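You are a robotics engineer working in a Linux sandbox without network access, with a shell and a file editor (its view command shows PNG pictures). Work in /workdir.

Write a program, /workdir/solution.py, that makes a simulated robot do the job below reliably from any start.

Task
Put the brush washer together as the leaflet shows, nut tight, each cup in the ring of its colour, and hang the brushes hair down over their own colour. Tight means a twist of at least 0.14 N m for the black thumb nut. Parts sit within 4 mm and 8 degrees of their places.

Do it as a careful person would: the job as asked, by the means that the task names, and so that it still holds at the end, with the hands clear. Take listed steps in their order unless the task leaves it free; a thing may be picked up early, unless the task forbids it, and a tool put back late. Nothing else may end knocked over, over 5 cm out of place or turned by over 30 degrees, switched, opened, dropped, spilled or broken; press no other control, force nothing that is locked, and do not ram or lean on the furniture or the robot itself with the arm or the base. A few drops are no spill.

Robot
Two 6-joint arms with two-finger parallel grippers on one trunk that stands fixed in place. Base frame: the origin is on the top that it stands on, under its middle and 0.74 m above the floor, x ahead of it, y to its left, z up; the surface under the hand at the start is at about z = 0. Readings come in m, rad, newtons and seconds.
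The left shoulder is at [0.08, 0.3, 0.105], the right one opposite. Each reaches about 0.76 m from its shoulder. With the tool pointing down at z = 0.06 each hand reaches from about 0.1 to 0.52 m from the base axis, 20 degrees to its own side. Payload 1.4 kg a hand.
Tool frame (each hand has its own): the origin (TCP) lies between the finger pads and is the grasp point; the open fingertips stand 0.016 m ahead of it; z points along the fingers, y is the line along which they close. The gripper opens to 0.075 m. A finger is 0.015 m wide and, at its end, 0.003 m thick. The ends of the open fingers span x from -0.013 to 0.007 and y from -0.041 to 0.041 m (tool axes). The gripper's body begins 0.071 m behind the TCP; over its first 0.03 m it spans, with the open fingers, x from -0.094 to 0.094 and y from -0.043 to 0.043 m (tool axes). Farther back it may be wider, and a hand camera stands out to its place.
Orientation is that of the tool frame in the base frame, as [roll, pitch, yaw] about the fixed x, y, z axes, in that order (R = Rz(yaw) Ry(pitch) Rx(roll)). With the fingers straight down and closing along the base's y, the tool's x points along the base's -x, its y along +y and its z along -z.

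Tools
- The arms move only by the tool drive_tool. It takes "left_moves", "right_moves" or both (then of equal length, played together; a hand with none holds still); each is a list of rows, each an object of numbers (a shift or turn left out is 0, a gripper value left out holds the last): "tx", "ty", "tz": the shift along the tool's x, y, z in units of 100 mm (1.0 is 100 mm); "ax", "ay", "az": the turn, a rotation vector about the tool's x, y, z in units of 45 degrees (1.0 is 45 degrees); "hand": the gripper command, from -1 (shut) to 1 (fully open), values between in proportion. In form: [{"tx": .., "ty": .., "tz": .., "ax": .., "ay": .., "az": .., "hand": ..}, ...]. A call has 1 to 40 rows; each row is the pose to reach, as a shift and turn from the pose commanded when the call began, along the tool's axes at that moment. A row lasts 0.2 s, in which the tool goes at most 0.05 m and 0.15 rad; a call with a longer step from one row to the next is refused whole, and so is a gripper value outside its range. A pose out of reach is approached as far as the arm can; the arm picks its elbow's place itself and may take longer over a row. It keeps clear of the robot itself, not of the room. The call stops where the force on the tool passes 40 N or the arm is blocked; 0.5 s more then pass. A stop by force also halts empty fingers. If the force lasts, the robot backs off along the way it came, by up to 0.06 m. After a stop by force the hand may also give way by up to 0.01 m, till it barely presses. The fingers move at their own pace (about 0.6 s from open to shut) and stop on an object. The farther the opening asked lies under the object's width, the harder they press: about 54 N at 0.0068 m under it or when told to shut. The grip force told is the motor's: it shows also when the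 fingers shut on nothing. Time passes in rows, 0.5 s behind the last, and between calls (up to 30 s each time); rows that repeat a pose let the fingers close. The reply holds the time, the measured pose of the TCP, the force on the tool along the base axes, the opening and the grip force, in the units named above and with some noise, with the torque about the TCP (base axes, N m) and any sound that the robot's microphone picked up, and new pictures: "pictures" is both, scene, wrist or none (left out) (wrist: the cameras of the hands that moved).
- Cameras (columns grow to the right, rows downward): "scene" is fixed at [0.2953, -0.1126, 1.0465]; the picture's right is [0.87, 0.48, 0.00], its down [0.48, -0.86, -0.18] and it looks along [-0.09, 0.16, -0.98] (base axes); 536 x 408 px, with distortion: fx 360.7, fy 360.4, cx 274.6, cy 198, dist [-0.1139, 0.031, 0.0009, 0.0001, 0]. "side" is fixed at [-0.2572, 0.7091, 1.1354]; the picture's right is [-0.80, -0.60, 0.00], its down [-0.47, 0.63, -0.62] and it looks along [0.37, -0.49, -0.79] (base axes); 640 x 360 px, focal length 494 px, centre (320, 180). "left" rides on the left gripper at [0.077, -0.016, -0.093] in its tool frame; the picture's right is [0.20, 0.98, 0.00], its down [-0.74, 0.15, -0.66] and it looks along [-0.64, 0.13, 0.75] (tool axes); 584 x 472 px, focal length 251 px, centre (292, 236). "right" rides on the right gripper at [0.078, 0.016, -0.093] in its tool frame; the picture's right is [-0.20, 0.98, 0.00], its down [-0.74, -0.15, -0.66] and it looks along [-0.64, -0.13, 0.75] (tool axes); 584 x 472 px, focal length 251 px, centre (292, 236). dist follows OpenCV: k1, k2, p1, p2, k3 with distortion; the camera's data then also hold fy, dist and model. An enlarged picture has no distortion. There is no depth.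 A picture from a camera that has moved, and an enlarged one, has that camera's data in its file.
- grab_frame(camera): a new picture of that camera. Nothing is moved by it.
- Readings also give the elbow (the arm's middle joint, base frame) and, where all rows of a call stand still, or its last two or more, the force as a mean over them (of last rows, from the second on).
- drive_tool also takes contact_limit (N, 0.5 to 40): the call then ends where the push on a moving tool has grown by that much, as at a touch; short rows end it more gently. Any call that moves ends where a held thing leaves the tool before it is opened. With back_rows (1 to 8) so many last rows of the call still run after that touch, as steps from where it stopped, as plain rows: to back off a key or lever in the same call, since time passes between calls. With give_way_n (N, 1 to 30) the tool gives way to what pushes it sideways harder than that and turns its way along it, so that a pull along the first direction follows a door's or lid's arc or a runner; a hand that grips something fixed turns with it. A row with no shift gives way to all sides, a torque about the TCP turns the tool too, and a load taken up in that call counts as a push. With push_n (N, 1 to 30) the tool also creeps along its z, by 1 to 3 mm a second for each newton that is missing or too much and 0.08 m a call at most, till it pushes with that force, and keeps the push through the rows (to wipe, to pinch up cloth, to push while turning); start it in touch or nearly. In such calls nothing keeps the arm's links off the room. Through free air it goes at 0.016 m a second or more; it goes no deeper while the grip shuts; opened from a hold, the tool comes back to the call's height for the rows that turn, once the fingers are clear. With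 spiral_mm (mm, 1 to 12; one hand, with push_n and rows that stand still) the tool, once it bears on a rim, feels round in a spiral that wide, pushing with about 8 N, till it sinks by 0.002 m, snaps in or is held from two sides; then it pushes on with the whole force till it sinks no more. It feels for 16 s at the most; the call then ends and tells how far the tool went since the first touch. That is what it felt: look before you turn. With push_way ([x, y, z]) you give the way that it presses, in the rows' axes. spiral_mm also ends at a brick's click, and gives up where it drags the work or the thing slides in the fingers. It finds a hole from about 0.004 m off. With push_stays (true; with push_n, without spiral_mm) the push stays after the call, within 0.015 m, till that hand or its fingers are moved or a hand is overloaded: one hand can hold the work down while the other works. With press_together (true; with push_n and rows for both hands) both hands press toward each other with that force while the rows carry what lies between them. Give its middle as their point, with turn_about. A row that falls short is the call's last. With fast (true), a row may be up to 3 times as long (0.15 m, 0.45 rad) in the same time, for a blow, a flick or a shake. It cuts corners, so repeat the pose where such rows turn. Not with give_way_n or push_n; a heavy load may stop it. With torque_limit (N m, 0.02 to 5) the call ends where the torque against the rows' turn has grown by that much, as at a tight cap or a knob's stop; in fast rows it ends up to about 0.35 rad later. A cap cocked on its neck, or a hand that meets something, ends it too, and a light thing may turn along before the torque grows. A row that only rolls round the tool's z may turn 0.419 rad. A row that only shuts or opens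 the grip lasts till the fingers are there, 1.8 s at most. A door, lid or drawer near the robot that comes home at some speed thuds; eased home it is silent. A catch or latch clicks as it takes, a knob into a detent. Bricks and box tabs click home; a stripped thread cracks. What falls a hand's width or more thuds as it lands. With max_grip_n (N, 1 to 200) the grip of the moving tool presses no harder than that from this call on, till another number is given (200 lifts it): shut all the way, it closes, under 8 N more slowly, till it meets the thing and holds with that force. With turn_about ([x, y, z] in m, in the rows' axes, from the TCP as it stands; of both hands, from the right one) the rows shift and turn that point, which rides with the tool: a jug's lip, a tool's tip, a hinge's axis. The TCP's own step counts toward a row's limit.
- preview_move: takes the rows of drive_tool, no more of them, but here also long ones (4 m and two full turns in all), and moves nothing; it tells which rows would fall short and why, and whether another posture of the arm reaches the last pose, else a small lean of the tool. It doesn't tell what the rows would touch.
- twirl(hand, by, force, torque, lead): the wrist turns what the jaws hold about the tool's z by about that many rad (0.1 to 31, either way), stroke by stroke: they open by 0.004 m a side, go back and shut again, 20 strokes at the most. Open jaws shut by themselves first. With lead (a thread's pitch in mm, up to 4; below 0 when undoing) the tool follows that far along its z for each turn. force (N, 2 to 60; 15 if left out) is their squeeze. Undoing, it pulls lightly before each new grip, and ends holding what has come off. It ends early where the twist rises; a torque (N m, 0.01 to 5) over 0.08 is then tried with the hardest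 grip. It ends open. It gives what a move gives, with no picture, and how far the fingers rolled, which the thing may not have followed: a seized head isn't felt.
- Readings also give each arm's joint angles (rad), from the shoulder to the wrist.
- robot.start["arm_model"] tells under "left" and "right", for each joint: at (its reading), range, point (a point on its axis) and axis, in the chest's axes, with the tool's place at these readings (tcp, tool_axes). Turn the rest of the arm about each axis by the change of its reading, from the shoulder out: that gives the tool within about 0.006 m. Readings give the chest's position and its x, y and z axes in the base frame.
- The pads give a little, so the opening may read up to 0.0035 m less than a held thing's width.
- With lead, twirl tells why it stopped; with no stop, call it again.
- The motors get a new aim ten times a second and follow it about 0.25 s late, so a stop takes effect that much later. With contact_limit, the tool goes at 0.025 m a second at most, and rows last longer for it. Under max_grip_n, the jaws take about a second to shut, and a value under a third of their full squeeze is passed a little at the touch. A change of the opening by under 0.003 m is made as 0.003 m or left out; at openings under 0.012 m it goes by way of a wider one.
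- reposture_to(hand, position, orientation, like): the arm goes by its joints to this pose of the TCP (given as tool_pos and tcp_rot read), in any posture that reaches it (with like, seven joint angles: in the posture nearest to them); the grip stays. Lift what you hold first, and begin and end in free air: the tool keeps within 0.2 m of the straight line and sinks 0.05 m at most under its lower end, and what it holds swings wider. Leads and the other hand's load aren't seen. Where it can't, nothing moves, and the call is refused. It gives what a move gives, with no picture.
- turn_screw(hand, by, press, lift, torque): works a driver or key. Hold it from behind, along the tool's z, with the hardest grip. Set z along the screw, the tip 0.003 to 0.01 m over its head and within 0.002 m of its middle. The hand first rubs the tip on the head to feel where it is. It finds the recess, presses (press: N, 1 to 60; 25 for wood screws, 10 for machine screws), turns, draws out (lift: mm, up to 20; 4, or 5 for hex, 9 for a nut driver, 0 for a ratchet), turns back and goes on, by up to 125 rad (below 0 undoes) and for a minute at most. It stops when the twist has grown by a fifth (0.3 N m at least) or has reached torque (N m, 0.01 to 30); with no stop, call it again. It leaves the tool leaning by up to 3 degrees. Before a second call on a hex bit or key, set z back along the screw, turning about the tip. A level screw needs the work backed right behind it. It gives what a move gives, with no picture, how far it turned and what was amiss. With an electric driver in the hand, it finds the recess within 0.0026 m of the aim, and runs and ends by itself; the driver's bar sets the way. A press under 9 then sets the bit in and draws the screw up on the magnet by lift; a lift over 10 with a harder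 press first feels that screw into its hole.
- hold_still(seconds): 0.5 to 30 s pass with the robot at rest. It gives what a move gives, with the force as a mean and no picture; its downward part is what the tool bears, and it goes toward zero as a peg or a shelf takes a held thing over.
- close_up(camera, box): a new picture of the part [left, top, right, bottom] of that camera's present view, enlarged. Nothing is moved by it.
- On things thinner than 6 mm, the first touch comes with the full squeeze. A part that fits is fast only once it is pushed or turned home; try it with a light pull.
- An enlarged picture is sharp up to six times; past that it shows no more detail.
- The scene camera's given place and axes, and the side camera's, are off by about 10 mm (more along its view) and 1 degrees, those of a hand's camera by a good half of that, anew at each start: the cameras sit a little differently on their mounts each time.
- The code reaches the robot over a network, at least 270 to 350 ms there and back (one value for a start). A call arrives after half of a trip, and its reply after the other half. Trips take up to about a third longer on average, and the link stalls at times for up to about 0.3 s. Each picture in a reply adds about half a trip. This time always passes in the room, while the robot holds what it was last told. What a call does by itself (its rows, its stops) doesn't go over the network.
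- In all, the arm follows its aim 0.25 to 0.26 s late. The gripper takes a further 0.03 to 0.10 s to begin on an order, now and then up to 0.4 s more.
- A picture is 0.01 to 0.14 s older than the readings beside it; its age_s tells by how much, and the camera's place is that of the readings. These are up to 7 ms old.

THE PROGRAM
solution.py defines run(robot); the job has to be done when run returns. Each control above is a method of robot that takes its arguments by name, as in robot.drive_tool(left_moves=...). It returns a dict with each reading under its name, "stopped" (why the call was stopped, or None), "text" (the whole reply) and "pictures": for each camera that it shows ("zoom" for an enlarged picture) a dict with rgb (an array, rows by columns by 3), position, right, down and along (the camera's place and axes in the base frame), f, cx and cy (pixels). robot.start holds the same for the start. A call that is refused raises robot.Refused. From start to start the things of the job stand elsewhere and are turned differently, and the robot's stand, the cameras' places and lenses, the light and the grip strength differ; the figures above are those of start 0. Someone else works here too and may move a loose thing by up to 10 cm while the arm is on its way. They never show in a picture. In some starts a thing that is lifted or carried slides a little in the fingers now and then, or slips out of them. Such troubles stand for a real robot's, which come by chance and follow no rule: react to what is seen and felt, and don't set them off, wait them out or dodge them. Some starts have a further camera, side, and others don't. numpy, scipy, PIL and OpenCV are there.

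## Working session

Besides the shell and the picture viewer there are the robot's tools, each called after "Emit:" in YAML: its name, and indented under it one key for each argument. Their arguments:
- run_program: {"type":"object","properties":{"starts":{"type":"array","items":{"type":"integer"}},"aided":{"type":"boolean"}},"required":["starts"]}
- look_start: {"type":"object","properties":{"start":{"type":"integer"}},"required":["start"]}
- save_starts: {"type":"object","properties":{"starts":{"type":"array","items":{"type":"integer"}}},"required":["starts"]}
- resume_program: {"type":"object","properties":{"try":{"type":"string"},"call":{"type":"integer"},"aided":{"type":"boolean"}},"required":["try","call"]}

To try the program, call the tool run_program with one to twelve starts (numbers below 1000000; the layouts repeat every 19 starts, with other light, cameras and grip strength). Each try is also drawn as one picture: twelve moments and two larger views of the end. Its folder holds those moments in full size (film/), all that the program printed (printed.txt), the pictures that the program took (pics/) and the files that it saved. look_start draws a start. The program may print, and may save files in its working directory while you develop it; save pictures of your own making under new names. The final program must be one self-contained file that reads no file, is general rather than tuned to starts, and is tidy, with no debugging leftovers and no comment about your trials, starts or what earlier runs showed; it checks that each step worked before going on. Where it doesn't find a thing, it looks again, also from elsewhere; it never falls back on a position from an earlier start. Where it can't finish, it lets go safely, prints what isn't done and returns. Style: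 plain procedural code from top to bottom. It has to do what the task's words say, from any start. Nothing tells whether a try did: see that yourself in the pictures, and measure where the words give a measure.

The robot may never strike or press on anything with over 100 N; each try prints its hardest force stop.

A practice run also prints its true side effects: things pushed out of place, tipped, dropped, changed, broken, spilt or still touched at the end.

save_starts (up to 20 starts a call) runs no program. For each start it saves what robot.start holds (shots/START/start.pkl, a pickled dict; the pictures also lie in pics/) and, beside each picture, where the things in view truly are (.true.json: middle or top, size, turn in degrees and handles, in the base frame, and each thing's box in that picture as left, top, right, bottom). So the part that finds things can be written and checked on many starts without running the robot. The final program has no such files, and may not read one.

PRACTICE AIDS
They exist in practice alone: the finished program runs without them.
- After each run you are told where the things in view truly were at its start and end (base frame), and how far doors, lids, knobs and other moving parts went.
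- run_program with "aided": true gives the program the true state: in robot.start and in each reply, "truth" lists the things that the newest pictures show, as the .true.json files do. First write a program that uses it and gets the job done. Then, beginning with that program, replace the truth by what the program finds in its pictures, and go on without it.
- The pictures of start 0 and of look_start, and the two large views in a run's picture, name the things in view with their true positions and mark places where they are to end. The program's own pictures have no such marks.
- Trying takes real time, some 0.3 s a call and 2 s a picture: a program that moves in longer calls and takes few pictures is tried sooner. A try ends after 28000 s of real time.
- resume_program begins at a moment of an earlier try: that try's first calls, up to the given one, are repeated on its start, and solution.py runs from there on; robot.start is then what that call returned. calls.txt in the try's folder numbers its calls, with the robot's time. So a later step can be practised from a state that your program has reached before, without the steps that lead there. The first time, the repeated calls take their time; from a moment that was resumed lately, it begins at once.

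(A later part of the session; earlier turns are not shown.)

```bash
cd /workdir; cat src/4a_outline.py src/4b_sight.py
```

```text
# ---------------------------------------------------------------- outlines

# An outline is a table of edge points in the thing's frame: place, direction along the edge,
# direction out of the thing, and the mix of red, green and blue that is stronger inside.
SHADES = {"red": [0.7, -0.7, 0], "yellow": [0, 0.7, -0.7], "blue": [-0.7, 0, 0.7], "warm": [0.7, 0, -0.7],
          "dark": [-0.05, -0.35, -0.6], "white": [1, 0, 0], "any": [0, 0, 0],
          "red on white": [0.2, -0.9, 0], "yellow on white": [0, 0.2, -0.9], "blue on white": [-0.9, 0, 0.2]}


def edge_points(places, along, out, shade):
    return np.hstack(np.broadcast_arrays(places, along, out, np.array(SHADES[shade], float)))


def line(a, b, out, shade, count):
    a, b = np.array(a, float), np.array(b, float)
    return edge_points(np.linspace(a, b, count + 2)[1:-1], b - a, out, shade)


def spokes(turns):
    return np.c_[np.cos(turns), np.sin(turns), 0 * turns]


def circle(radius, height, shade, count):
    out = spokes(np.arange(count) * 2 * np.pi / count)
    return edge_points(radius * out + height * UP, np.cross(UP, out), out, shade)


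def facing(points, eye):
    return np.einsum("ij,ij->i", eye - points[:, :3], points[:, 6:9]) > 0


def rim(eye, radius, bottom, top, shade, count, hollow=False):
    """The two half circles that bound a round wall as seen from the eye."""
    low, high = circle(radius, bottom, shade, count), circle(radius, top, shade, count)
    if hollow:
        low[:, 6:9] = high[:, 6:9] = -low[:, 6:9]
    near = facing(high, eye)
    return np.vstack([low[near == (eye[2] > bottom)], high[near != (eye[2] > top)]])


def flanks(eye, profile, shade, count):
    """The two sides of a turned shape, given as (height, radius) pairs."""
    parts = []
    for (z0, r0), (z1, r1) in zip(profile, profile[1:]):
        z, r = np.linspace([z0, r0], [z1, r1], 2 * count + 1)[1::2].T
        slope = (r1 - r0) / (z1 - z0)
        cosine = (r + slope * (eye[2] - z)) / max(length(eye[:2]), 1)
        for side in (-1, 1):
            out = spokes(heading(eye) + side * np.arccos(cosine.clip(-1, 1)))
            points = edge_points(r[:, None] * out + np.outer(z, UP), slope * out + UP, out, shade)
            parts.append(points[np.abs(cosine) < 0.95])
    return np.vstack(parts)


def band(eye, radius, height, way, shade):
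    """The edge across a rod, on the side that faces the eye."""
    out = spokes(heading(eye) + np.linspace(-0.6, 0.6, 4))
    return edge_points(radius * out + height * UP, np.cross(UP, out), way * UP, shade)


def corners(across, height):
    return across / 3 ** 0.5 * spokes(np.arange(6) * 60 * DEG) + height * UP


def socket(across, height):
    ends = corners(across, height)
    return np.vstack([line(a, b, (a + b) * [1, 1, 0], "dark", 4) for a, b in zip(ends, np.roll(ends, 1, 0))])


def on_spokes(eye, part):
    """A part that stands 52 mm out on each of the three spokes."""
    parts = []
    for k in range(3):
        R, at = spin(2, k * 120 * DEG), 52 * spokes(np.array([k * 120 * DEG]))[0]
        points = part((eye - at) @ R, COLOURS[k])
        parts.append(np.c_[points[:, :3] @ R.T + at, points[:, 3:6] @ R.T, points[:, 6:9] @ R.T, points[:, 9:]])
    return np.vstack(parts)


def base_outline(eye, _):
    def ring(eye, colour):
        shade = colour + " on white"
        outer = rim(eye, 32, 12, 18.5, shade, 36)
        filled = THINGS[colour + " cup"]["seated"]
        return outer if filled else np.vstack([outer, rim(eye, 28, 12, 18.5, shade, 24, hollow=True)])

    plate = circle(91.6, 12, "white", 72)
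    parts = [plate[~facing(plate, eye * [0.6, 0.6, 1])], on_spokes(eye, ring)]
    return np.vstack(parts + [socket(16.4, 36)] * (not THINGS["post"]["seated"]))


def cup_outline(eye, thing):
    colour = thing["colour"]
    mouth = [rim(eye, 25.1, 45, 45, colour, 40, hollow=True)] * bool(eye[2] > 55)
    points = np.vstack([rim(eye, 27.1, 0.6, 45.2, colour, 40), flanks(eye, [(4, 27), (43, 27)], colour, 8), *mouth])
    points[points[:, 2] < 1, :2] *= 0.97  # the foot is rounded
    return points[points[:, 2] > 14] if thing["seated"] else points


def grid_outline(eye, _):
    return np.vstack([rim(eye, 22, 0.1, 5.9, "dark", 40), flanks(eye, [(0, 22), (6, 22)], "dark", 2),
                      rim(eye, 5.8, 40, 52.8, "dark", 12), flanks(eye, [(41, 5.8), (52, 5.8)], "dark", 4),
                      flanks(eye, [(22, 2.7), (38, 2.7)], "dark", 3)])


def nut_outline(eye, _):
    boss = circle(7.5, 0, "dark", 16)
    return np.vstack([rim(eye, 14, 6, 16, "dark", 36), flanks(eye, [(7, 14), (15, 14)], "dark", 4),
                      circle(3, 16, "dark", 8), boss[facing(boss, eye)], flanks(eye, [(0.5, 7.5), (5, 7.5)], "dark", 2)])


def post_outline(eye, _):
    parts = [flanks(eye, [(115, 3), (125, 3)], "any", 3), band(eye, 2, 126, 1, "any")]
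    for across, bottom, top, count in ((16, 3, 94, 10), (12, 96, 110.5, 3)):
        ends = corners(across, 0)
        faces = ends + np.roll(ends, 1, 0)
        seen = np.einsum("ij,ij->i", faces, eye - ends) > 0.25 * length(faces) * length(eye[:2])
        for k in range(6):
            if seen[k] or seen[(k + 1) % 6]:
                parts.append(line(ends[k] + bottom * UP, ends[k] + top * UP, np.cross(UP, eye), "any", count))
            if seen[k]:
                parts.append(line(ends[k] + top * UP, ends[k - 1] + top * UP, UP, "any", 2))
            if seen[k] and bottom < 10:
                parts.append(line(ends[k] + bottom * UP, ends[k - 1] + bottom * UP, UP, "any", 2))
    return np.vstack(parts)


def hanger_outline(eye, _):
    def head(eye, _):
        parts = []
        for side in (-1, 1):
            parts.append(circle(6.25, 10, "dark", 12) + np.r_[0, 15 * side, np.zeros(10)])
            walls = np.vstack([line([-7, 27 * side, 10], [7, 27 * side, 10], [0, side, 0], "white", 3),
                               line([-33, 9 * side, 9.5], [-13, 9 * side, 9.5], [0, side, 0], "white", 4),
                               line([12 * side, 8, 10], [12 * side, 23, 10], [side, 0, 0], "white", 3),
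                               line([12 * side, -8, 10], [12 * side, -23, 10], [side, 0, 0], "white", 3)])
            parts.append(walls[~facing(walls, eye)])
        return np.vstack(parts)

    return np.vstack([on_spokes(eye, head), socket(12.5, 20), circle(16.5, 20, "any", 18)])


def brush_outline(eye, thing):
    colour = thing["colour"]
    handle = [(79, 5.25), (102, 5.25), (125, 5.2), (148, 4.35), (167, 2.9)]
    return np.vstack([
        flanks(eye, [(3, 1.3), (9, 3.4), (16, 4.8), (23, 4.5)], "warm", 2), band(eye, 4.5, 24, 1, "warm"),
        flanks(eye, [(26, 4.6), (44, 5.2)], "any", 3), band(eye, 5.25, 48.5, -1, colour),
        flanks(eye, [(50, 5.25), (69, 5.25)], colour, 4), flanks(eye, [(72.5, 9.4), (75.5, 9.4)], "dark", 2),
        band(eye, 8.5 if eye[2] > 74 else 5.3, 71.5, -1, "dark"),
        band(eye, 8.5 if eye[2] < 74 else 5.3, 76.5, 1, "dark"),
        flanks(eye, handle, colour, 4), band(eye, 1.5, 170, 1, colour)])


def leaflet_outline(*_):
    ends = carry(LEAFLET_LEAN, [[0, 210, 240], [0, 210, 0], [0, -210, 0], [0, -210, 240]])
    return np.vstack([line(a, b, a + b - 2 * ends.mean(0), "white", count)
                      for a, b, count in zip(ends, ends[1:], (18, 40, 18))])


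def finger_outline(eye, thing):
    parts, half = [], thing["opening"] / MM / 2
    for side in (-1, 1):
        tip, bend, root, inner, back, heel = np.array(
            [[6.24, 3, 16], [7.83, 6.02, -11], [7.7, 21.45, -48], [6.24, 0, 16], [-6.24, 0, 16], [-38.3, 0, -30]]
        ) * [1, side, 1] + [0, side * half, 0]
        parts += [line(tip, bend, [0, side, 0], "dark", 8), line(bend, root, [0, side, 0], "dark", 9),
                  line(inner, tip, UP, "dark", 2)]
        if side * eye[1] < half - 4:
            parts.append(line(back, heel, [0, -side, 0], "dark", 14))
        if side * eye[1] < half - 12:
            parts.append(line(inner, back, [0, -side, 0], "dark", 3))
    return np.vstack(parts)


OUTLINES = {"base": base_outline, "cup": cup_outline, "grid": grid_outline, "nut": nut_outline,
            "post": post_outline, "hanger": hanger_outline, "brush": brush_outline,
            "leaflet": leaflet_outline, "fingers": finger_outline}


def blocked_by(solid, points, eye):
    """Which of the points the solid hides from the eye."""
    at, round_, (a, b, bottom, top) = solid
    skin = 0.9 * MM
    start = (points - at[:3, 3]) @ at[:3, :3]
    way = (eye - points) @ at[:3, :3] + 1e-9
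    cuts = [(np.array([[bottom + skin], [top - skin]]) - start[:, 2]) / way[:, 2]]
    if round_:
        square = np.einsum("ij,ij->i", way[:, :2], way[:, :2])
        middle = -np.einsum("ij,ij->i", start[:, :2], way[:, :2]) / square
        inside = (b - skin) ** 2 - length(start[:, :2] + middle[:, None] * way[:, :2]) ** 2
        cuts.append(middle + np.array([[-1], [1]]) * np.sqrt(inside.clip(0) / square))
    else:
        cuts += [(np.array([[skin - half], [half - skin]]) - start[:, k]) / way[:, k] for k, half in enumerate((a, b))]
    enter, leave = np.min(cuts, 1).max(0).clip(0), np.max(cuts, 1).min(0).clip(max=1)
    hit = leave > enter
    if round_ and a:
        hit &= np.maximum(*[length(start[:, :2] + t[:, None] * way[:, :2]) for t in (enter, leave)]) > a + skin
    return hit


def hidden(points, eye, solids, balls=()):
    hit = np.zeros(len(points), bool)
    for solid in solids:
        hit |= blocked_by(solid, points, eye)
    if len(balls):
        way, to_ball = points - eye, balls[:, :3] - eye
        share = ((way @ to_ball.T) / length(way)[:, None] ** 2).clip(0, 1)
        hit |= (length(share[..., None] * way[:, None] - to_ball) < balls[:, 3]).any(1)
    return hit


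def part_outline(view, thing, pose):
    """Edge points of the thing at this pose, in the base frame, but for those that it hides itself."""
    eye = (view["pose"][:3, 3] - pose[:3, 3]) @ pose[:3, :3]
    points = OUTLINES[thing["kind"]](eye / MM, thing)
    if thing["kind"] not in ("leaflet", "fingers", "post", "brush"):
        points = points[~hidden(points[:, :3] * MM, eye, SOLIDS[thing["kind"]])]
    R = pose[:3, :3]
    return np.c_[carry(pose, points[:, :3] * MM), points[:, 3:6] @ R.T, points[:, 6:9] @ R.T, points[:, 9:]]


def outline(view, thing, pose):
    """The thing's edge points; those of the base take in the cups, and all that is seated on it hides some."""
    points, solids = [part_outline(view, thing, pose)], []
    for part in THINGS.values() if thing["kind"] == "base" else []:
        if part["seated"]:
            at = pose @ np.linalg.inv(thing["pose"]) @ part["pose"]
            solids += solids_of(part["kind"], at)
            if part["kind"] == "cup":
                points.append(part_outline(view, part, at))
    points = np.vstack(points)
    return points[~hidden(points[:, :3], view["pose"][:3, 3], solids + solids_of("base", pose))] if solids else points


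# ---------------------------------------------------------------- pictures

def camera_pose(picture):
    axes = np.array([picture["right"], picture["down"], picture["along"]]).T
    return frame(Rotation.from_matrix(axes).as_matrix(), picture["position"])


def lens_of(picture):
    return dict(size=np.array(picture["rgb"].shape[1::-1]), f=picture["f"], centre=np.array([picture["cx"], picture["cy"]]))


def view_of(picture, pose, own_hand=None):
    """A picture made ready for fitting, with the balls of the arms that stand in it."""
    balls = [placed_balls(tool_pose(hand), hand_balls(hand, ARMS[hand]["width"], camera=False))
             if hand == own_hand else robot_balls(hand, ARMS[hand]["q"], hand_balls(hand, ARMS[hand]["width"]))
             for hand in HANDS]
    return dict(lens_of(picture), image=cv2.GaussianBlur(picture["rgb"].astype(np.float32), (0, 0), 0.8),
                pose=pose, balls=np.vstack(balls), slopes={})


def project(view, points):
    local = (points - view["pose"][:3, 3]) @ view["pose"][:3, :3]
    return view["centre"] + view["f"] * local[..., :2] / local[..., 2:].clip(0.01)


def in_picture(view, pixels, border=6):
    return ((pixels > border) & (pixels < view["size"] - border)).all(-1)


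def enlarged(camera, pose, point, zoom):
    """Close-up of the part of the camera's picture round a point."""
    lens = CELL["lenses"][camera]
    size = lens["size"]
    corner = np.clip(project(dict(lens, pose=pose), point) - size / zoom / 2, 0, size - size / zoom)
    box = [*corner.tolist(), *(corner + size / zoom).tolist()]
    return CELL["robot"].close_up(camera=camera, box=box)["pictures"]["zoom"]


def hand_view(hand, point=None, zoom=1.6):
    """A new picture of the hand's camera: all of it, or enlarged round a point."""
    arm = ARMS[hand]
    if point is None:
        picture = CELL["robot"].grab_frame(camera=hand)["pictures"][hand]
    else:
        picture = enlarged(hand, tool_pose(hand) @ arm["mount"], point, zoom)
    arm["q"] = angles(shifted(camera_pose(picture) @ np.linalg.inv(arm["told_mount"]), -SHOULDERS[hand]))
    return view_of(picture, tool_pose(hand) @ arm["mount"], hand)


def framed_view(hand, points, most=5):
    """A new picture of the hand's camera, enlarged as far as all these points stay in it."""
    lens = dict(CELL["lenses"][hand], pose=tool_pose(hand) @ ARMS[hand]["mount"])
    pixels = project(lens, points).clip(0, lens["size"])
    low, high = pixels.min(0), pixels.max(0)
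    ray = np.r_[((low + high) / 2 - lens["centre"]) / lens["f"], 1]
    return hand_view(hand, carry(lens["pose"], ray), np.clip((lens["size"] / (1.25 * (high - low) + 20)).min(), 1.1, most))


def scene_view(point=None):
    """A new picture of the scene camera: enlarged round a point, or all of it pieced together."""
    if point is not None:
        return view_of(enlarged("scene", CELL["scene"], point, 3), CELL["scene"])
    lens = CELL["lenses"]["scene"]
    size, (cx, cy) = lens["size"], 3 * lens["centre"]
    whole = dict(rgb=np.zeros((*(size[::-1] * 3), 3), np.float32), f=2.8 * lens["f"], cx=cx, cy=cy)
    for corner in grid_of(*np.outer(size, [0.32, 0, 0.64])):
        box = [*corner.tolist(), *(corner + 0.36 * size).tolist()]
        tile = CELL["robot"].close_up(camera="scene", box=box)["pictures"]["zoom"]
        scale = whole["f"] / tile["f"]
        shift = [whole[c] - 0.5 - scale * (tile[c] - 0.5) for c in ("cx", "cy")]
        layer = cv2.warpAffine(np.dstack([tile["rgb"], np.ones(size[::-1])]).astype(np.float32),
                               np.c_[scale * np.eye(2), shift], tuple(3 * size))
        covered, filled = layer[..., 3] > 0.999, whole["rgb"].any(2)
        both = covered & filled
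        gain = np.median((whole["rgb"][both] + 1) / (layer[both, :3] + 1), 0) if both.any() else 1
        whole["rgb"][covered & ~filled] = gain * layer[covered & ~filled, :3]
    return view_of(whole, CELL["scene"])


def across_edges(view, points):
    """Pixels of the edge points, and the picture's directions across the edges, out of the thing."""
    pixels = project(view, points[:, :3])
    along, out = (project(view, points[:, :3] + 1e-6 * points[:, k:k + 3]) - pixels for k in (3, 6))
    normals = along[:, ::-1] * [1, -1] / (length(along)[:, None] + 1e-15)
    return pixels, normals * np.where(np.einsum("ij,ij->i", normals, out) < 0, -1, 1)[:, None]


def contrast(steps, shades):
    """How much the colour steps from outside to inside look like the expected ones."""
    return np.where(shades.any(-1), np.einsum("...c,...c->...", steps, shades), 0.45 * length(steps))


def scan(view, thing, trials, grain, keep=3, accept=lambda pose: True):
    """The poses whose outlines suit the picture best. trials: pairs of a pose and shifts for it."""
    trials = [(turn, shifts) for turn, shifts in trials if len(shifts)]
    if not trials:
        return []
    distance = length(trials[0][0][:3, 3] + trials[0][1].mean(0) - view["pose"][:3, 3])
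    blur = float(np.round(np.clip(0.6 * grain * view["f"] / distance, 1, 8)))
    if blur not in view["slopes"]:
        smooth = cv2.GaussianBlur(np.log(view["image"] + 30), (0, 0), blur)
        slopes = np.stack(np.gradient(smooth, axis=(1, 0)), 2) * -2.5 * blur
        slopes[[0, -1]] = slopes[:, [0, -1]] = 0
        view["slopes"][blur] = slopes
    slopes, limit = view["slopes"][blur], view["size"] - 1
    found = []
    for turn, shifts in trials:
        cells = np.floor((shifts - shifts.min(0)) / max(0.1, distance / 5)) @ [1, 100, 0]
        for cell in np.unique(cells):
            best = shifts[cells == cell]
            middle = best.mean(0)
            points = outline(view, thing, shifted(turn, middle))
            normals = across_edges(view, points)[1]
            for part in (slice(0, None, max(1, len(points) // 22)), slice(None)):
                places = points[part, :3] + (best - middle)[:, None]
                column, row = np.moveaxis(project(view, places).clip(0, limit).astype(int), -1, 0)
                steps = (slopes[row, column] * normals[part, :, None]).sum(2)
                scores = np.tanh(contrast(steps, points[part, 9:]) / 0.12).mean(1)
                order = np.argsort(-scores)[:max(40, len(best) // 25)]
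                best, scores = best[order], scores[order]
            found += [(score, shifted(turn, shift)) for score, shift in zip(scores[:25], best)]
    poses = []
    for _, pose in sorted(found, key=lambda item: -item[0])[:1000]:
        if all(length(gap(pose, other) * [1, 1, 1, 0.04, 0.04, 0.04]) > 0.015 for other in poses) and accept(pose):
            poses.append(pose)
        if len(poses) == keep:
            break
    return poses


def nearest_edges(view, points, reach):
    """For each edge point: its pixel, the way across, how far off the picture's edge lies, and its strength."""
    pixels, normals = across_edges(view, points)
    offsets = np.arange(-reach - 1.5, reach + 1.6, 0.5)
    tracks = (pixels[:, None] + offsets[:, None] * normals[:, None] - 0.5).astype(np.float32)
    aside = (normals[:, None, ::-1] * [1.3, -1.3]).astype(np.float32)
    colours = sum(cv2.remap(view["image"], tracks + k * aside, None, cv2.INTER_LINEAR, borderMode=cv2.BORDER_REPLICATE)
                  for k in (-1, 0, 1)) / 3
    steps = (colours[:, :-4] - colours[:, 4:]) / (colours.mean(1, keepdims=True) + 30)
    strength = contrast(steps, points[:, None, 9:])
    before, at, after, offsets = strength[:, :-2], strength[:, 1:-1], strength[:, 2:], offsets[3:-3]
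    peaks = np.where((at >= before) & (at > after), np.tanh(at / 0.25), -1)
    pick = np.arange(len(points)), (peaks * (1 - 0.5 * (offsets / reach) ** 2)).argmax(1)
    bend = np.minimum(before[pick] - 2 * at[pick] + after[pick], -1e-6)
    off = offsets[pick[1]] + (0.25 * (before[pick] - after[pick]) / bend).clip(-0.5, 0.5)
    return pixels, normals, off, np.where(peaks[pick] > 0, at[pick], 0)


def fit(sights, pose, spread, pivot=None, solids=(), reach=3.0):
    """Move the pose until the outlines lie on the pictures' edges.

    sights: (view, thing) pairs. spread: how far the pose may be off, in mm and degrees, along and
    about the pivot's axes. Returns the pose and the share of the edge points that were met.
    """
    pivot = frame(p=pose[:3, 3]) if pivot is None else pivot
    held, x = np.linalg.inv(pivot) @ pose, np.zeros(6)
    # The seventh unknown is by how many pixels blur and glare make the thing look fatter.
    stiffness = np.diag(1 / np.r_[np.multiply(spread, [MM] * 3 + [DEG] * 3) + 1e-7, 0.7] ** 2)
    for step, share in enumerate((1, 1, 0.7, 0.5, 0.35, 0.25, 0, 0, 0)):
        moved = pivot @ nudge(x)
        if step in (0, 3, 6):
            shown, total = [], 0
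            for view, thing in sights:
                points = outline(view, thing, moved @ held)
                total += len(points)
                points = points[in_picture(view, project(view, points[:, :3]))
                                & ~hidden(points[:, :3], view["pose"][:3, 3], solids, view["balls"])]
                shown.append((view, points, np.linalg.inv(moved)))
            shown = [item for item in shown if len(item[1]) >= 10]
            if not shown:
                return pose, 0.0
        slopes, offs, weights, met = [], [], [], []
        for view, points, back in shown:
            D = moved @ back
            points = np.c_[carry(D, points[:, :3]), points[:, 3:6] @ D[:3, :3].T, points[:, 6:9] @ D[:3, :3].T, points[:, 9:]]
            scale = view["f"] * MM / np.median(length(points[:, :3] - view["pose"][:3, 3]))
            pixels, normals, off, strength = nearest_edges(view, points, max(2.0, 0.8 * scale, share * reach * scale))
            trials = [carry(pivot @ nudge(x + d) @ np.linalg.inv(moved), points[:, :3]) for d in 1e-5 * np.eye(6)]
            slopes.append(np.c_[np.einsum("knd,nd->nk", project(view, np.array(trials)) - pixels, normals) / 1e-5,
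                                points[:, 9:].any(1)])
            offs.append(off)
            weights.append(np.c_[np.tanh(strength / 0.1), 0 * off + max(0.6, 0.3 * scale, 0.4 * share * reach * scale)])
            met.append((strength > 0.035) & (np.abs(off) < max(1.3, 0.65 * scale)))
        slopes, offs, (trust, noise) = np.vstack(slopes), np.concatenate(offs), np.vstack(weights).T
        change = np.zeros(7)
        for _ in range(3):
            weight = 0.3 * trust / (noise ** 2 + (offs - slopes @ change) ** 2)
            change = np.linalg.solve(slopes.T * weight @ slopes + stiffness,
                                     slopes.T @ (weight * offs) - stiffness[:, :6] @ x)
        x = x + change[:6]
    met = np.concatenate(met)
    return pivot @ nudge(x) @ held, met.sum() / max(len(met), 0.25 * total, 16)
```

```bash
cd /workdir; cat src/4c_find.py src/5_plan.py
```

```text
# ---------------------------------------------------------------- finding things

# core: height of the thing's middle on its axis; stances: slopes of that axis, in degrees from the
# vertical, at which it rests on the table, the usual one first; headings: the turns to try; marks,
# shade, by: spots on it and how they stand out from the table; beside: darker spots next to it.
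LOOKS = {
    "base": dict(core=12, stances=[0], headings=np.arange(0, 360, 10),
                 marks=[[-76, 0, 12], [38, 66, 12], [38, -66, 12], [-55, 0, 12]], shade="white", by=0.1),
    "cup": dict(core=22, stances=[0, 90, 180], headings=[0], marks=[[0, 0, 45]], shade="white", by=0.0),
    "grid": dict(core=7, stances=[0, 109], headings=[0], marks=[[0, 0, 7]], shade="dark", by=0.08),
    "nut": dict(core=11, stances=[0, 180, 90, 43], headings=[0], marks=[[0, 0, 13]], shade="dark", by=0.08),
    "hanger": dict(core=20, stances=[0], headings=np.arange(0, 120, 6),
                   marks=[[52, 0, 10], [-26, 45, 10], [-26, -45, 10]], shade="white", by=0.12),
    "post": dict(core=55, stances=[90], headings=np.arange(0, 360, 4),
                 marks=[[0, -8, 55], [0, -8, 10], [0, -8, 88]], shade="white", by=0.05,
                 beside=[[15, 0, 55], [-15, 0, 55], [0, 0, -7], [0, 0, 122], [15, 0, 10], [-15, 0, 10]]),
    "brush": dict(core=90, stances=[90], headings=np.arange(0, 360, 5),
                  marks=[[0, 0, 60], [0, 0, 86], [0, 0, 53], [0, 0, 67]], shade=None, by=0.2),
}
RACK = 0.022  # height of a brush's axis in the rack
SPINE = np.outer(np.arange(0, 171, 5) * MM, UP)  # points on a brush's axis
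GOOD_FITS = {"base": 0.5, "cup": 0.55, "grid": 0.62, "nut": 0.7, "hanger": 0.6, "post": 0.45, "brush": 0.62}


def core_of(kind, pose):
    return pose[..., :3, 3] + LOOKS[kind]["core"] * MM * pose[..., :3, 2]


def onto_table(kind, poses):
    """The shifts that set the thing on the table, with its middle over the origin."""
    return -core_of(kind, poses) * [1, 1, 0] - lowest_point(kind, poses)[..., None] * UP


def resting_poses(kind, stance):
    """The thing at rest over the origin, turned every way."""
    headings = LOOKS[kind]["headings"]
    if stance % 180 and len(headings) == 1:
        headings = np.arange(0, 360, 12)
    poses = frame(spin(2, np.multiply(headings, DEG)) @ spin(1, stance * DEG) @ spin(2, -90 * DEG))
    return shifted(poses, onto_table(kind, poses))


def stance_of(kind, pose):
    return min(LOOKS[kind]["stances"], key=lambda stance: abs(stance * DEG - np.arccos(pose[2, 2].clip(-1, 1))))


def is_lying(pose):
    return abs(pose[2, 2]) < 0.95


def turned_about(pose, point, angle):
    """The pose turned about the vertical through a point."""
    return frame(spin(2, angle), point) @ frame(p=-point) @ pose


def colours_at(view, points):
    pixels = project(view, points)
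    column, row = pixels.clip(0, view["size"] - 1).astype(int).T
    return np.log(view["image"][row, column] + 30)


def has_its_colour(view, thing, pose):
    """Whether a cup or a brush's handle is of the right colour, or the post's shaft evenly grey."""
    kind = thing["kind"]
    if kind not in ("cup", "brush", "post"):
        return True
    if kind != "cup":
        spots = np.outer(np.arange(52, 160, 3) if kind == "brush" else np.arange(10, 90, 3), UP)
    elif (view["pose"][:3, 3] - pose[:3, 3]) @ pose[:3, 2] > 0.055:
        spots = circle(26, 45, "any", 40)[:, :3]
    else:
        spots = circle(12, 12, "any", 20)[:, :3]
    spots = carry(pose, spots * MM)
    spots = spots[in_picture(view, project(view, spots)) & ~hidden(spots, view["pose"][:3, 3], [], view["balls"])]
    if len(spots) < 5:
        return False
    colours = colours_at(view, spots)
    hues = colours @ np.array([SHADES[colour] for colour in COLOURS]).T
    if kind == "post":
        dev_post(np.percentile(np.abs(hues).max(1), 75), np.percentile(length(np.diff(colours, axis=0)), 75))  #DEV
        return np.percentile(np.abs(hues).max(1), 75) < 0.3 and np.percentile(length(np.diff(colours, axis=0)), 75) < 0.2
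    if kind == "brush":
        sideways = 0.01 * unit(np.cross(pose[:3, 2], view["pose"][:3, 3] - pose[:3, 3]))
        if min(np.median(length(colours - colours_at(view, spots + side * sideways))) for side in (-1, 1)) < 0.15:
            return False
    own = COLOURS.index(thing["colour"])
    return np.median(hues[:, own] - np.delete(hues, own, 1).max(1)) > (0 if len(hues) > 20 and kind == "cup" else 0.2)


def ends_like_the_post(view, pose):
    """Whether a lying bar ends where the post does, with the table showing on both sides of the stud."""
    flat = frame(spin(2, heading(pose[:3, 2])), pose[:3, 3])

    def stands_out(along, across):
        spots = grid_of(along, across, [0.0]) * MM
        aside = np.where(spots[:, 1:2] < 0, -1, 1) * [0, 0.022, 0] + spots * [1, 0, 1]
        return np.median(length(colours_at(view, carry(flat, spots)) - colours_at(view, carry(flat, aside))))

    body = stands_out(np.arange(10, 90, 5), [-5, -1, 1, 5])
    ends = max(stands_out([118, 121, 124, 127], [-6.5, 6.5]), stands_out([-13, -11, -9], [-5, -1, 1, 5]))
    return ends < 0.75 * body


def is_taken(name, pose, eye):
    """Whether another thing of its kind is known to be at this pose or, seen from the eye, along a part of it."""
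    kind = THINGS[name]["kind"]
    others = [thing["pose"] for other, thing in THINGS.items()
              if other != name and thing["kind"] == kind and thing["pose"] is not None]

    def overlap(other):
        own, its = unit(carry(pose, SPINE) - eye), carry(other, SPINE) - eye
        return (length(np.cross(own[:, None], its)).min(1) < 0.007).sum()

    return any(length(core_of(kind, other) - core_of(kind, pose)) < 0.02 or kind == "brush" and overlap(other) > 6
               for other in others)


def search(view, name, trials, grain, spread, guess=None):
    """The thing in this view, going by trial poses and a guess: (share of its outline, pose or None)."""
    thing = THINGS[name]
    kind = thing["kind"]

    def possible(pose):
        eye = view["pose"][:3, 3]
        from_above = abs(unit(eye - pose[:3, 3]) @ pose[:3, 2]) < 0.5 and guess is None
        return not is_taken(name, pose, eye) and (kind != "post" or not from_above or ends_like_the_post(view, pose))

    def starts():
        yield from [] if guess is None else [guess]
        nearby = grid_of(np.arange(-6, 7), np.arange(-6, 7), [0]) * grain * 0.6
        twins = sum(other["kind"] == kind for other in THINGS.values())
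        for pose in scan(view, thing, trials, grain, 3 + twins, possible):
            yield scan(view, thing, [(pose, nearby)], grain, 1)[0]

    best = (GOOD_FITS[kind] if guess is None else 0.52, None)
    for start in starts():
        pivot = frame(p=core_of(kind, start))
        pose, share = fit([(view, thing)], start, spread, pivot, solids_round(name), reach=1.5 * grain / MM)
        dev_candidate(view, name, pose, share)  #DEV
        if share > best[0] and possible(pose) and has_its_colour(view, thing, pose):
            best = (share + 0.08 * (start is guess), pose)
        if best[0] > 0.85:
            break
    return best if best[1] is not None else (0, None)


def table_spots(step):
    """Points on the table within reach of the arms."""
    spots = grid_of(np.arange(0.02, 0.69, step), np.arange(-0.45, 0.65, step), [0.0])
    if THINGS["leaflet"]["pose"] is not None:
        x, y, _ = carry(np.linalg.inv(THINGS["leaflet"]["pose"]), spots).T
        spots = spots[(x < 0) | (y > 0.2)]
    return spots[np.minimum(*[length(spots - SHOULDERS[hand]) for hand in HANDS]) < 0.7]


def likely_poses(view, thing, stance, spots):
    """Trials for the thing in this stance, at those of the spots where the picture has its colours."""
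    kind, look = thing["kind"], LOOKS[thing["kind"]]
    if kind == "cup" and stance:
        look = dict(marks=[[0, 0, 12]], shade=None, by=0.1)
    shade = SHADES[look["shade"] or thing["colour"]]
    table = np.median(colours_at(view, spots), 0)
    turns, trials = resting_poses(kind, stance), []
    if kind == "brush" and not thing["fell"]:
        turns = shifted(turns, (RACK - turns[0, 2, 3]) * UP)
    if kind in ("post", "brush"):
        middle = colours_at(view, spots + carry(turns[0], np.array(look["marks"][0]) * MM)) - table
        grey = np.abs(middle @ np.array([SHADES["red"], SHADES["yellow"]]).T - 0.08).max(1) < 0.16
        spots = spots[(middle @ shade > look["by"]) & (grey | bool(thing["colour"]))]
    for turn in turns:
        likely, marks = spots, carry(turn, np.array(look["marks"]) * MM)
        for mark in marks:
            likely = likely[(colours_at(view, likely + mark) - table) @ shade > look["by"]]
        for spot in look.get("beside", []):
            step = colours_at(view, likely + marks[0]) - colours_at(view, likely + carry(turn, np.array(spot) * MM))
            likely = likely[step @ shade > 0.1]
        trials.append((turn, likely))
    return trials


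def search_table(view, name, unknown_height=False):
    """Look for the thing wherever the view shows the table; if it fell, in all stances and on other things too."""
    thing = THINGS[name]
    kind, spots = thing["kind"], table_spots(0.003)
    spots = spots[in_picture(view, project(view, spots))]
    for solid in [] if thing["fell"] else solids_round(name):
        for height in [RACK + 0.004] if kind == "brush" else [0.004, 0.022]:
            spots = spots[distance_to(solid, spots + height * UP) > 0.003]
    if not len(spots):
        return None
    found = []
    for stance in LOOKS[kind]["stances"][:None if thing["fell"] else 1]:
        height = 30 if unknown_height else 10 if thing["fell"] else 3 if stance else 0
        oriented = stance % 180 > 0 or len(LOOKS[kind]["headings"]) > 1
        found.append(search(view, name, likely_poses(view, thing, stance, spots), 0.003, [6, 6, height, 0.3, 0.3, 6 * oriented]))
    pose = max(found, key=lambda item: item[0])[1]
    if pose is not None and (thing["fell"] or kind == "brush" and CELL["rack"]):
        return come_to_rest(view, name, pose)
    return pose


def come_to_rest(view, name, pose):
    """The pose moved along the line of sight until the thing lies on the table, or on what is under it."""
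    kind = THINGS[name]["kind"]
    core = core_of(kind, pose)
    if kind == "brush" and lies_in_rack(along_sight(view, pose, core, RACK)):
        return along_sight(view, pose, core, RACK)
    poses = np.array([along_sight(view, pose, core, core[2] - lowest_point(kind, pose) + rise)
                      for rise in np.arange(0, 0.15, 0.002)])
    return poses[np.argmax(room_of(name, poses) > -0.004)]


def along_sight(view, pose, point, height):
    """The pose moved along the line of sight until this point of it is at that height."""
    sight = point - view["pose"][:3, 3]
    return shifted(pose, sight * (height - point[2]) / sight[2])


def search_near(view, name, loose=False):
    """Look for the thing where it should be. loose: the camera's place is known only roughly."""
    thing = THINGS[name]
    kind, pose = thing["kind"], thing["pose"]
    oriented = is_lying(pose) or len(LOOKS[kind]["headings"]) > 1
    steps = np.arange(-0.02, 0.0201, 0.002)
    shifts = grid_of(steps, steps, [-0.008, 0.0, 0.008])
    trials = [(turned_about(pose, core_of(kind, pose), turn * DEG), shifts) for turn in ([0, -4, 4] if oriented else [0])]
    lean = 5 if thing["fell"] else 1 if loose or is_lying(pose) else 0.3
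    found = [search(view, name, trials, 0.002, [6, 6, 5, lean, lean, 5 * oriented], pose)]
    for stance in LOOKS[kind]["stances"] if thing["fell"] else []:
        place = core_of(kind, pose) * [1, 1, 0] + lowest_point(kind, pose) * UP
        trials = [(shifted(turn, place), shifts[1::3]) for turn in resting_poses(kind, stance)]
        found.append(search(view, name, trials, 0.002, [6, 6, 5, lean, lean, 8]))
    return max(found, key=lambda item: item[0])[1]


def find_leaflet(view):
    shifts = grid_of(np.arange(0.4, 0.68, 0.007), np.arange(-0.2, 0.3, 0.007), [0.0])
    trials = [(frame(spin(2, turn * DEG)), shifts) for turn in range(-12, 13, 3)]
    fits = [fit([(view, THINGS["leaflet"])], start, [8, 8, 3, 1, 3, 3], reach=10)
            for start in scan(view, THINGS["leaflet"], trials, 0.008)]
    pose, share = max(fits, key=lambda item: item[1])
    dev_candidate(view, "leaflet", pose, share)  #DEV
    return pose if share > 0.4 else None


def note_pose(name, pose):
    """Remember where a thing is; what is seated on the base goes along with it."""
    if name == "base" and THINGS[name]["pose"] is not None:
        change = pose @ np.linalg.inv(THINGS[name]["pose"])
        for thing in THINGS.values():
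            if thing["seated"]:
                thing["pose"] = change @ thing["pose"]
    THINGS[name]["pose"] = pose


def level(pose, height=0.0):
    return frame(spin(2, heading(pose[:3, 0])), [*pose[:2, 3], height])


def note_area():
    found = [body_of(thing["kind"], thing["pose"])[:, :2] for name, thing in THINGS.items()
             if thing["pose"] is not None and name != "leaflet"]
    if found:
        CELL["area"] = ConvexHull(np.vstack(found)).equations


def lies_in_rack(pose):
    """Whether a brush at this pose is in one row with those that were found in the rack."""
    middle = pose[:3, 3] + 0.085 * pose[:3, 2]
    return any(at[:3, 0] @ pose[:3, 2] > 0.995 and (np.abs((middle - at[:3, 3]) @ at[:3, :2]) < [0.012, 0.11]).all()
               for at, *_ in CELL["rack"][::3])


def note_rack():
    """The rack is known from the brushes that lie in it."""
    brushes = [thing["pose"] for thing in THINGS.values() if thing["kind"] == "brush" and thing["pose"] is not None]
    tips = [frame(spin(2, heading(pose[:3, 2])), pose[:3, 3] * [1, 1, 0]) for pose in brushes]
    CELL["rack"] = [block(half, 16, 0, top, tip @ frame(p=[x * MM, 0, 0]))
                    for tip in tips for x, half, top in ((85, 40, 5), (57, 4, 22), (114, 4, 22))]


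# ---------------------------------------------------------------- grasps

# at: place of the grip on the thing's axis; below: how far the fingertips reach under it;
# width and open: finger opening on the thing and on the way to it; force: squeeze in N;
# depth: how far the thing goes into its seat; turns: its equal turns about its axis;
# twist: how many degrees it may turn about that axis as the fingers close;
# slack: how many degrees short of a stance it may be let go, to tip into it by itself.
GRIPS = {
    "cup": dict(at=[35], below=11, width=54, open=75, force=14, depth=7, turns=24, twist=0, slack=18),
    "grid": dict(at=[47], below=8, width=12, open=30, force=45, depth=41, turns=24, twist=0, slack=35),
    "post": dict(at=[80, 68], below=6, width=18.4, open=38, force=45, depth=24, turns=6, twist=8, slack=0),
    "hanger": dict(at=[16.5], below=5, width=31.5, open=50, force=35, depth=32, turns=3, twist=3, slack=0),
    "nut": dict(at=[11], below=5.5, width=28, open=46, force=25, depth=6, turns=24, twist=0, slack=18),
    "brush": dict(at=[94, 132], below=7, width=10.5, open=24, force=30, depth=71.5, turns=36, twist=0, slack=0),
}
HOVER = 0.065
DETOUR = 0.04  # what a grasp is worth that only serves to set the thing down anew
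NUT_SET = frame(p=[0, 0, 0.026])  # the nut over the hanger: set on its stud, and tight
NUT_HOME = frame(p=[0, 0, 0.020])
NUT_PITCH = 0.001
NUT_TWIST = 0.22  # N m


def holding_poses(kind, pose, yaw, tilt, at):
    """Tool poses with these headings and tilts that hold the thing at these places on its axis."""
    R = pointing_down(yaw, tilt)
    points = pose[:3, 3] + at[:, None] * pose[:3, 2]
    below = np.minimum(GRIPS[kind]["below"] * MM, points[:, 2] - 0.002)
    bite = 0.016 - (below - 0.0062 * np.abs(np.sin(tilt))) / np.cos(tilt)
    return frame(R, points - bite[:, None] * R[:, :, 2])


def grasp_poses(kind, pose):
    """Tool poses that hold the thing where it stands or lies, and how plain each is, from 0 to 1."""
    usual = stance_of(kind, pose) == LOOKS[kind]["stances"][0]
    yaws = heading(pose[:3, 2]) + np.array([0, np.pi]) if is_lying(pose) else np.arange(24) * 15 * DEG
    if kind == "hanger":  # its hub has six flats
        yaws = heading(pose[:3, 0]) + np.arange(6) * 60 * DEG
    tilts = np.arange(-45, 56, 5) if is_lying(pose) or not usual else np.array([0, 8, 16, 24, 32, 40, -12])
    places = GRIPS[kind]["at"] + [12] * (kind == "cup" and not usual)
    leans = np.arange(-36, 37, 12) if kind == "brush" and is_lying(pose) else [0]
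    yaw, tilt, at, lean = grid_of(yaws, tilts * DEG, np.multiply(places, MM), np.multiply(leans, DEG)).T
    poses = pose @ frame(spin(2, lean)) @ np.linalg.inv(pose) @ holding_poses(kind, pose, yaw, tilt, at)
    balls = placed_balls(poses, hand_balls("left", (GRIPS[kind]["width"] + 2) * MM, camera=False))
    along = 0.003 * pose[:3, 2] * (kind == "brush")  # its collar has to stay clear of the fingers
    fits = room_for(balls, solids_of(kind, shifted(pose, along))) > -0.001
    return poses[fits], (1 - 0.6 * np.abs(lean) - 0.3 * np.abs(tilt) * (not is_lying(pose)))[fits]


def rating(hand, poses, rises, opening, without, margin=0.02):
    """How well the hand can work at each pose and at these heights over it; under 0 it cannot."""
    q = np.stack([joints_for(hand, raised(poses, rise)) for rise in rises])
    bent = np.nan_to_num(q[..., 2]).min(0) - STRETCHED
    score = np.minimum((joint_room(q).min(0) - margin) / 0.2, bent / 0.7).clip(max=1)
    for row in q:
        able = np.flatnonzero(score > 0)
        if len(able):
            free = clearances(hand, row[able], opening, without=without, alone=True).min(1)
            score[able] = np.minimum(score[able], 0.1 + free / 0.01)
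    return score


def best_seat_pose(hand, name, seat, grip):
    """Best of the thing's equal turns in which to set it into its seat: (rating, tool pose)."""
    kind = THINGS[name]["kind"]
    sizes = GRIPS[kind]
    poses = seat @ frame(spin(2, np.arange(sizes["turns"]) * 2 * np.pi / sizes["turns"])) @ np.linalg.inv(grip)
    top = sizes["depth"] * MM + 0.008
    score = rating(hand, poses, (0, top / 2, top), (sizes["width"] + 11) * MM, [name])
    if kind in ("post", "brush"):  # better with room to draw the hand back
        back = rating(hand, poses @ frame(p=[0, 0, -0.03]), [0.0], (sizes["width"] + 11) * MM, [name])
        score = np.where(back > 0, score, 0.3 * score)
    to_middle = THINGS["base"]["pose"][:2, 3] - seat[:2, 3]
    score = np.where(score > 0, score + 0.02 * (1 - poses[:, :2, 0] @ to_middle / 0.3), score)
    return score.max() * (kind in ("post", "brush") or grip[2, 2] < -0.73), poses[score.argmax()]


def setting_down(kind, grip, stance, yaws):
    """For each heading of the tool: its pose to let the held thing go over the origin, and the thing's pose
    at rest; and how far the thing has to drop because the fingers meet the table first."""
    held = np.arctan2(-grip[0, 2], -grip[2, 2])
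    tilt = held - np.copysign(stance * DEG, held)
    slack = GRIPS[kind]["slack"] * DEG
    short = tilt - np.clip(tilt - np.clip(tilt, -20 * DEG, 30 * DEG), -slack, slack)
    tools, rests = (frame(pointing_down(yaws, angle)) for angle in (short, tilt))
    tools = shifted(tools, onto_table(kind, tools @ grip))
    balls = placed_balls(tools, hand_balls("left", GRIPS[kind]["width"] * MM, camera=False))
    drop = (0.001 + balls[..., 3] - balls[..., 2]).max().clip(0)
    return shifted(tools, drop * UP), shifted(rests @ grip, onto_table(kind, rests @ grip)), drop


def ways_down(kind, grip):
    """The stances in which the thing, held like this, can be set on the table, each with a rating."""
    ways = []
    for rank, stance in enumerate(LOOKS[kind]["stances"]):
        tool, _, drop = setting_down(kind, grip, stance, 0.0)
        if drop < 0.006 and tool[2, 2] < -0.55:
            ways.append((0.3 ** rank * tool[2, 2] ** 2 * (1 - 100 * drop), stance))
    return sorted(ways)[::-1]


def within_reach(hand, tool):
    """The pose, or one with the held thing in the same place and the tool tilted until the arm can reach it."""
    grip = ARMS[hand]["grip"]
    point = (tool @ grip)[:3, 3]
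    sideways = np.cross(point - SHOULDERS[hand], UP) / length((point - SHOULDERS[hand])[:2])
    for tilt in np.arange(0, 26) * DEG:
        pose = frame(p=point) @ nudge(np.r_[0, 0, 0, tilt * sideways]) @ frame(p=-point) @ tool
        if joint_room(joints_for(hand, pose)) > 0.005:
            return pose
    raise Trouble("the pose is out of reach")


def best_grasp(name, pose, seat):
    """Best way to take a thing from its pose to a seat, or else to the table: (rating, hand, pose in the tool)."""
    kind = THINGS[name]["kind"]
    poses, plain = grasp_poses(kind, pose)
    grips = np.linalg.inv(poses) @ pose
    best = (0, None, None)
    for hand in HANDS:
        score = plain * rating(hand, poses, (0, 0.025, HOVER), GRIPS[kind]["open"] * MM, [name])
        for failed_hand, tool in THINGS[name]["failed"]:
            score[(length(gap(tool, poses) * [8, 8, 8, 1, 1, 1]) < 0.5) & (failed_hand == hand)] *= 0.3
        tried = set()
        for k in np.argsort(-score):
            if score[k] <= best[0]:
                break
            axis = tuple(grips[k, :3, 2:].round(3).ravel())
            if axis in tried and GRIPS[kind]["turns"] > 6:
                continue
            tried.add(axis)
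            if seat is None:
                onward = max([worth for worth, _ in ways_down(kind, grips[k])], default=0)
            else:
                onward = min(1, best_seat_pose(hand, name, seat, grips[k])[0])
            best = max(best, (score[k] * onward, hand, grips[k]), key=lambda item: item[0])
    return best


def best_stroke(pose):
    """The hand and the tool poses for a long clockwise turn round the nut, with little tilt."""
    best = (0, None, None)
    for hand in HANDS:
        for tilt in np.array([0, 5, 10, 16, 24, -8, -16]) * DEG:
            poses = holding_poses("nut", pose, *grid_of(-np.arange(80) * 0.12, tilt, GRIPS["nut"]["at"][0] * MM).T)
            able = rating(hand, poses, [0.0], GRIPS["nut"]["open"] * MM, ["nut"], margin=0.04) > 0
            for run in np.split(np.arange(len(poses)), np.flatnonzero(np.diff(able)) + 1):
                run = run[max(0, len(run) // 2 - 13):][:26]
                best = max(best, (able[run].sum() * (1 - abs(tilt)), hand, poses[run]), key=lambda item: item[0])
    if best[0] < 4:
        raise Trouble("no hand can turn the nut")
    return best[1:]


def relay_spot(hand, name, seat):
    """Where to set the held thing down so that it can be taken further: (tool pose, the thing's pose at rest)."""
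    kind, grip = THINGS[name]["kind"], ARMS[hand]["grip"]
    places = grid_of(np.arange(0.14, 0.5, 0.02), np.arange(-0.15, 0.46, 0.02), [0.0])[:, None]
    best = (0, None, None)
    for worth, stance in ways_down(kind, grip):
        tools, rests = (shifted(poses, places).reshape(-1, 4, 4)
                        for poses in setting_down(kind, grip, stance, np.arange(24) * 15 * DEG)[:2])
        able = np.flatnonzero((joint_room(joints_for(hand, tools)) > 0.1) & (beyond_area(core_of(kind, rests)) < -0.03))
        able = CELL["rng"].permutation(able)[:1500]
        able = able[room_of(name, rests[able]) > 0.022][:200] if len(able) else able
        scores = rating(hand, tools[able], (0, 0.03, HOVER), (GRIPS[kind]["width"] + 11) * MM, [name])
        for score, k in sorted(zip(scores[scores > 0].round(1), able[scores > 0]), key=lambda item: -item[0])[:40]:
            if worth * score > best[0]:
                onward = best_grasp(name, rests[k], seat)[0] or 0.03 * best_grasp(name, rests[k], None)[0]
                best = max(best, (worth * score * onward, tools[k], rests[k]), key=lambda item: item[0])
            if best[0] > 0.6 * worth * score:
                break
    if best[1] is None:
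        raise Trouble(f"there is no place to lay the {name} down")
    dev_note("relay", name, best[0], best[2][:3, 3] / MM, best[2][:3, 2])  #DEV
    return best[1:]
```

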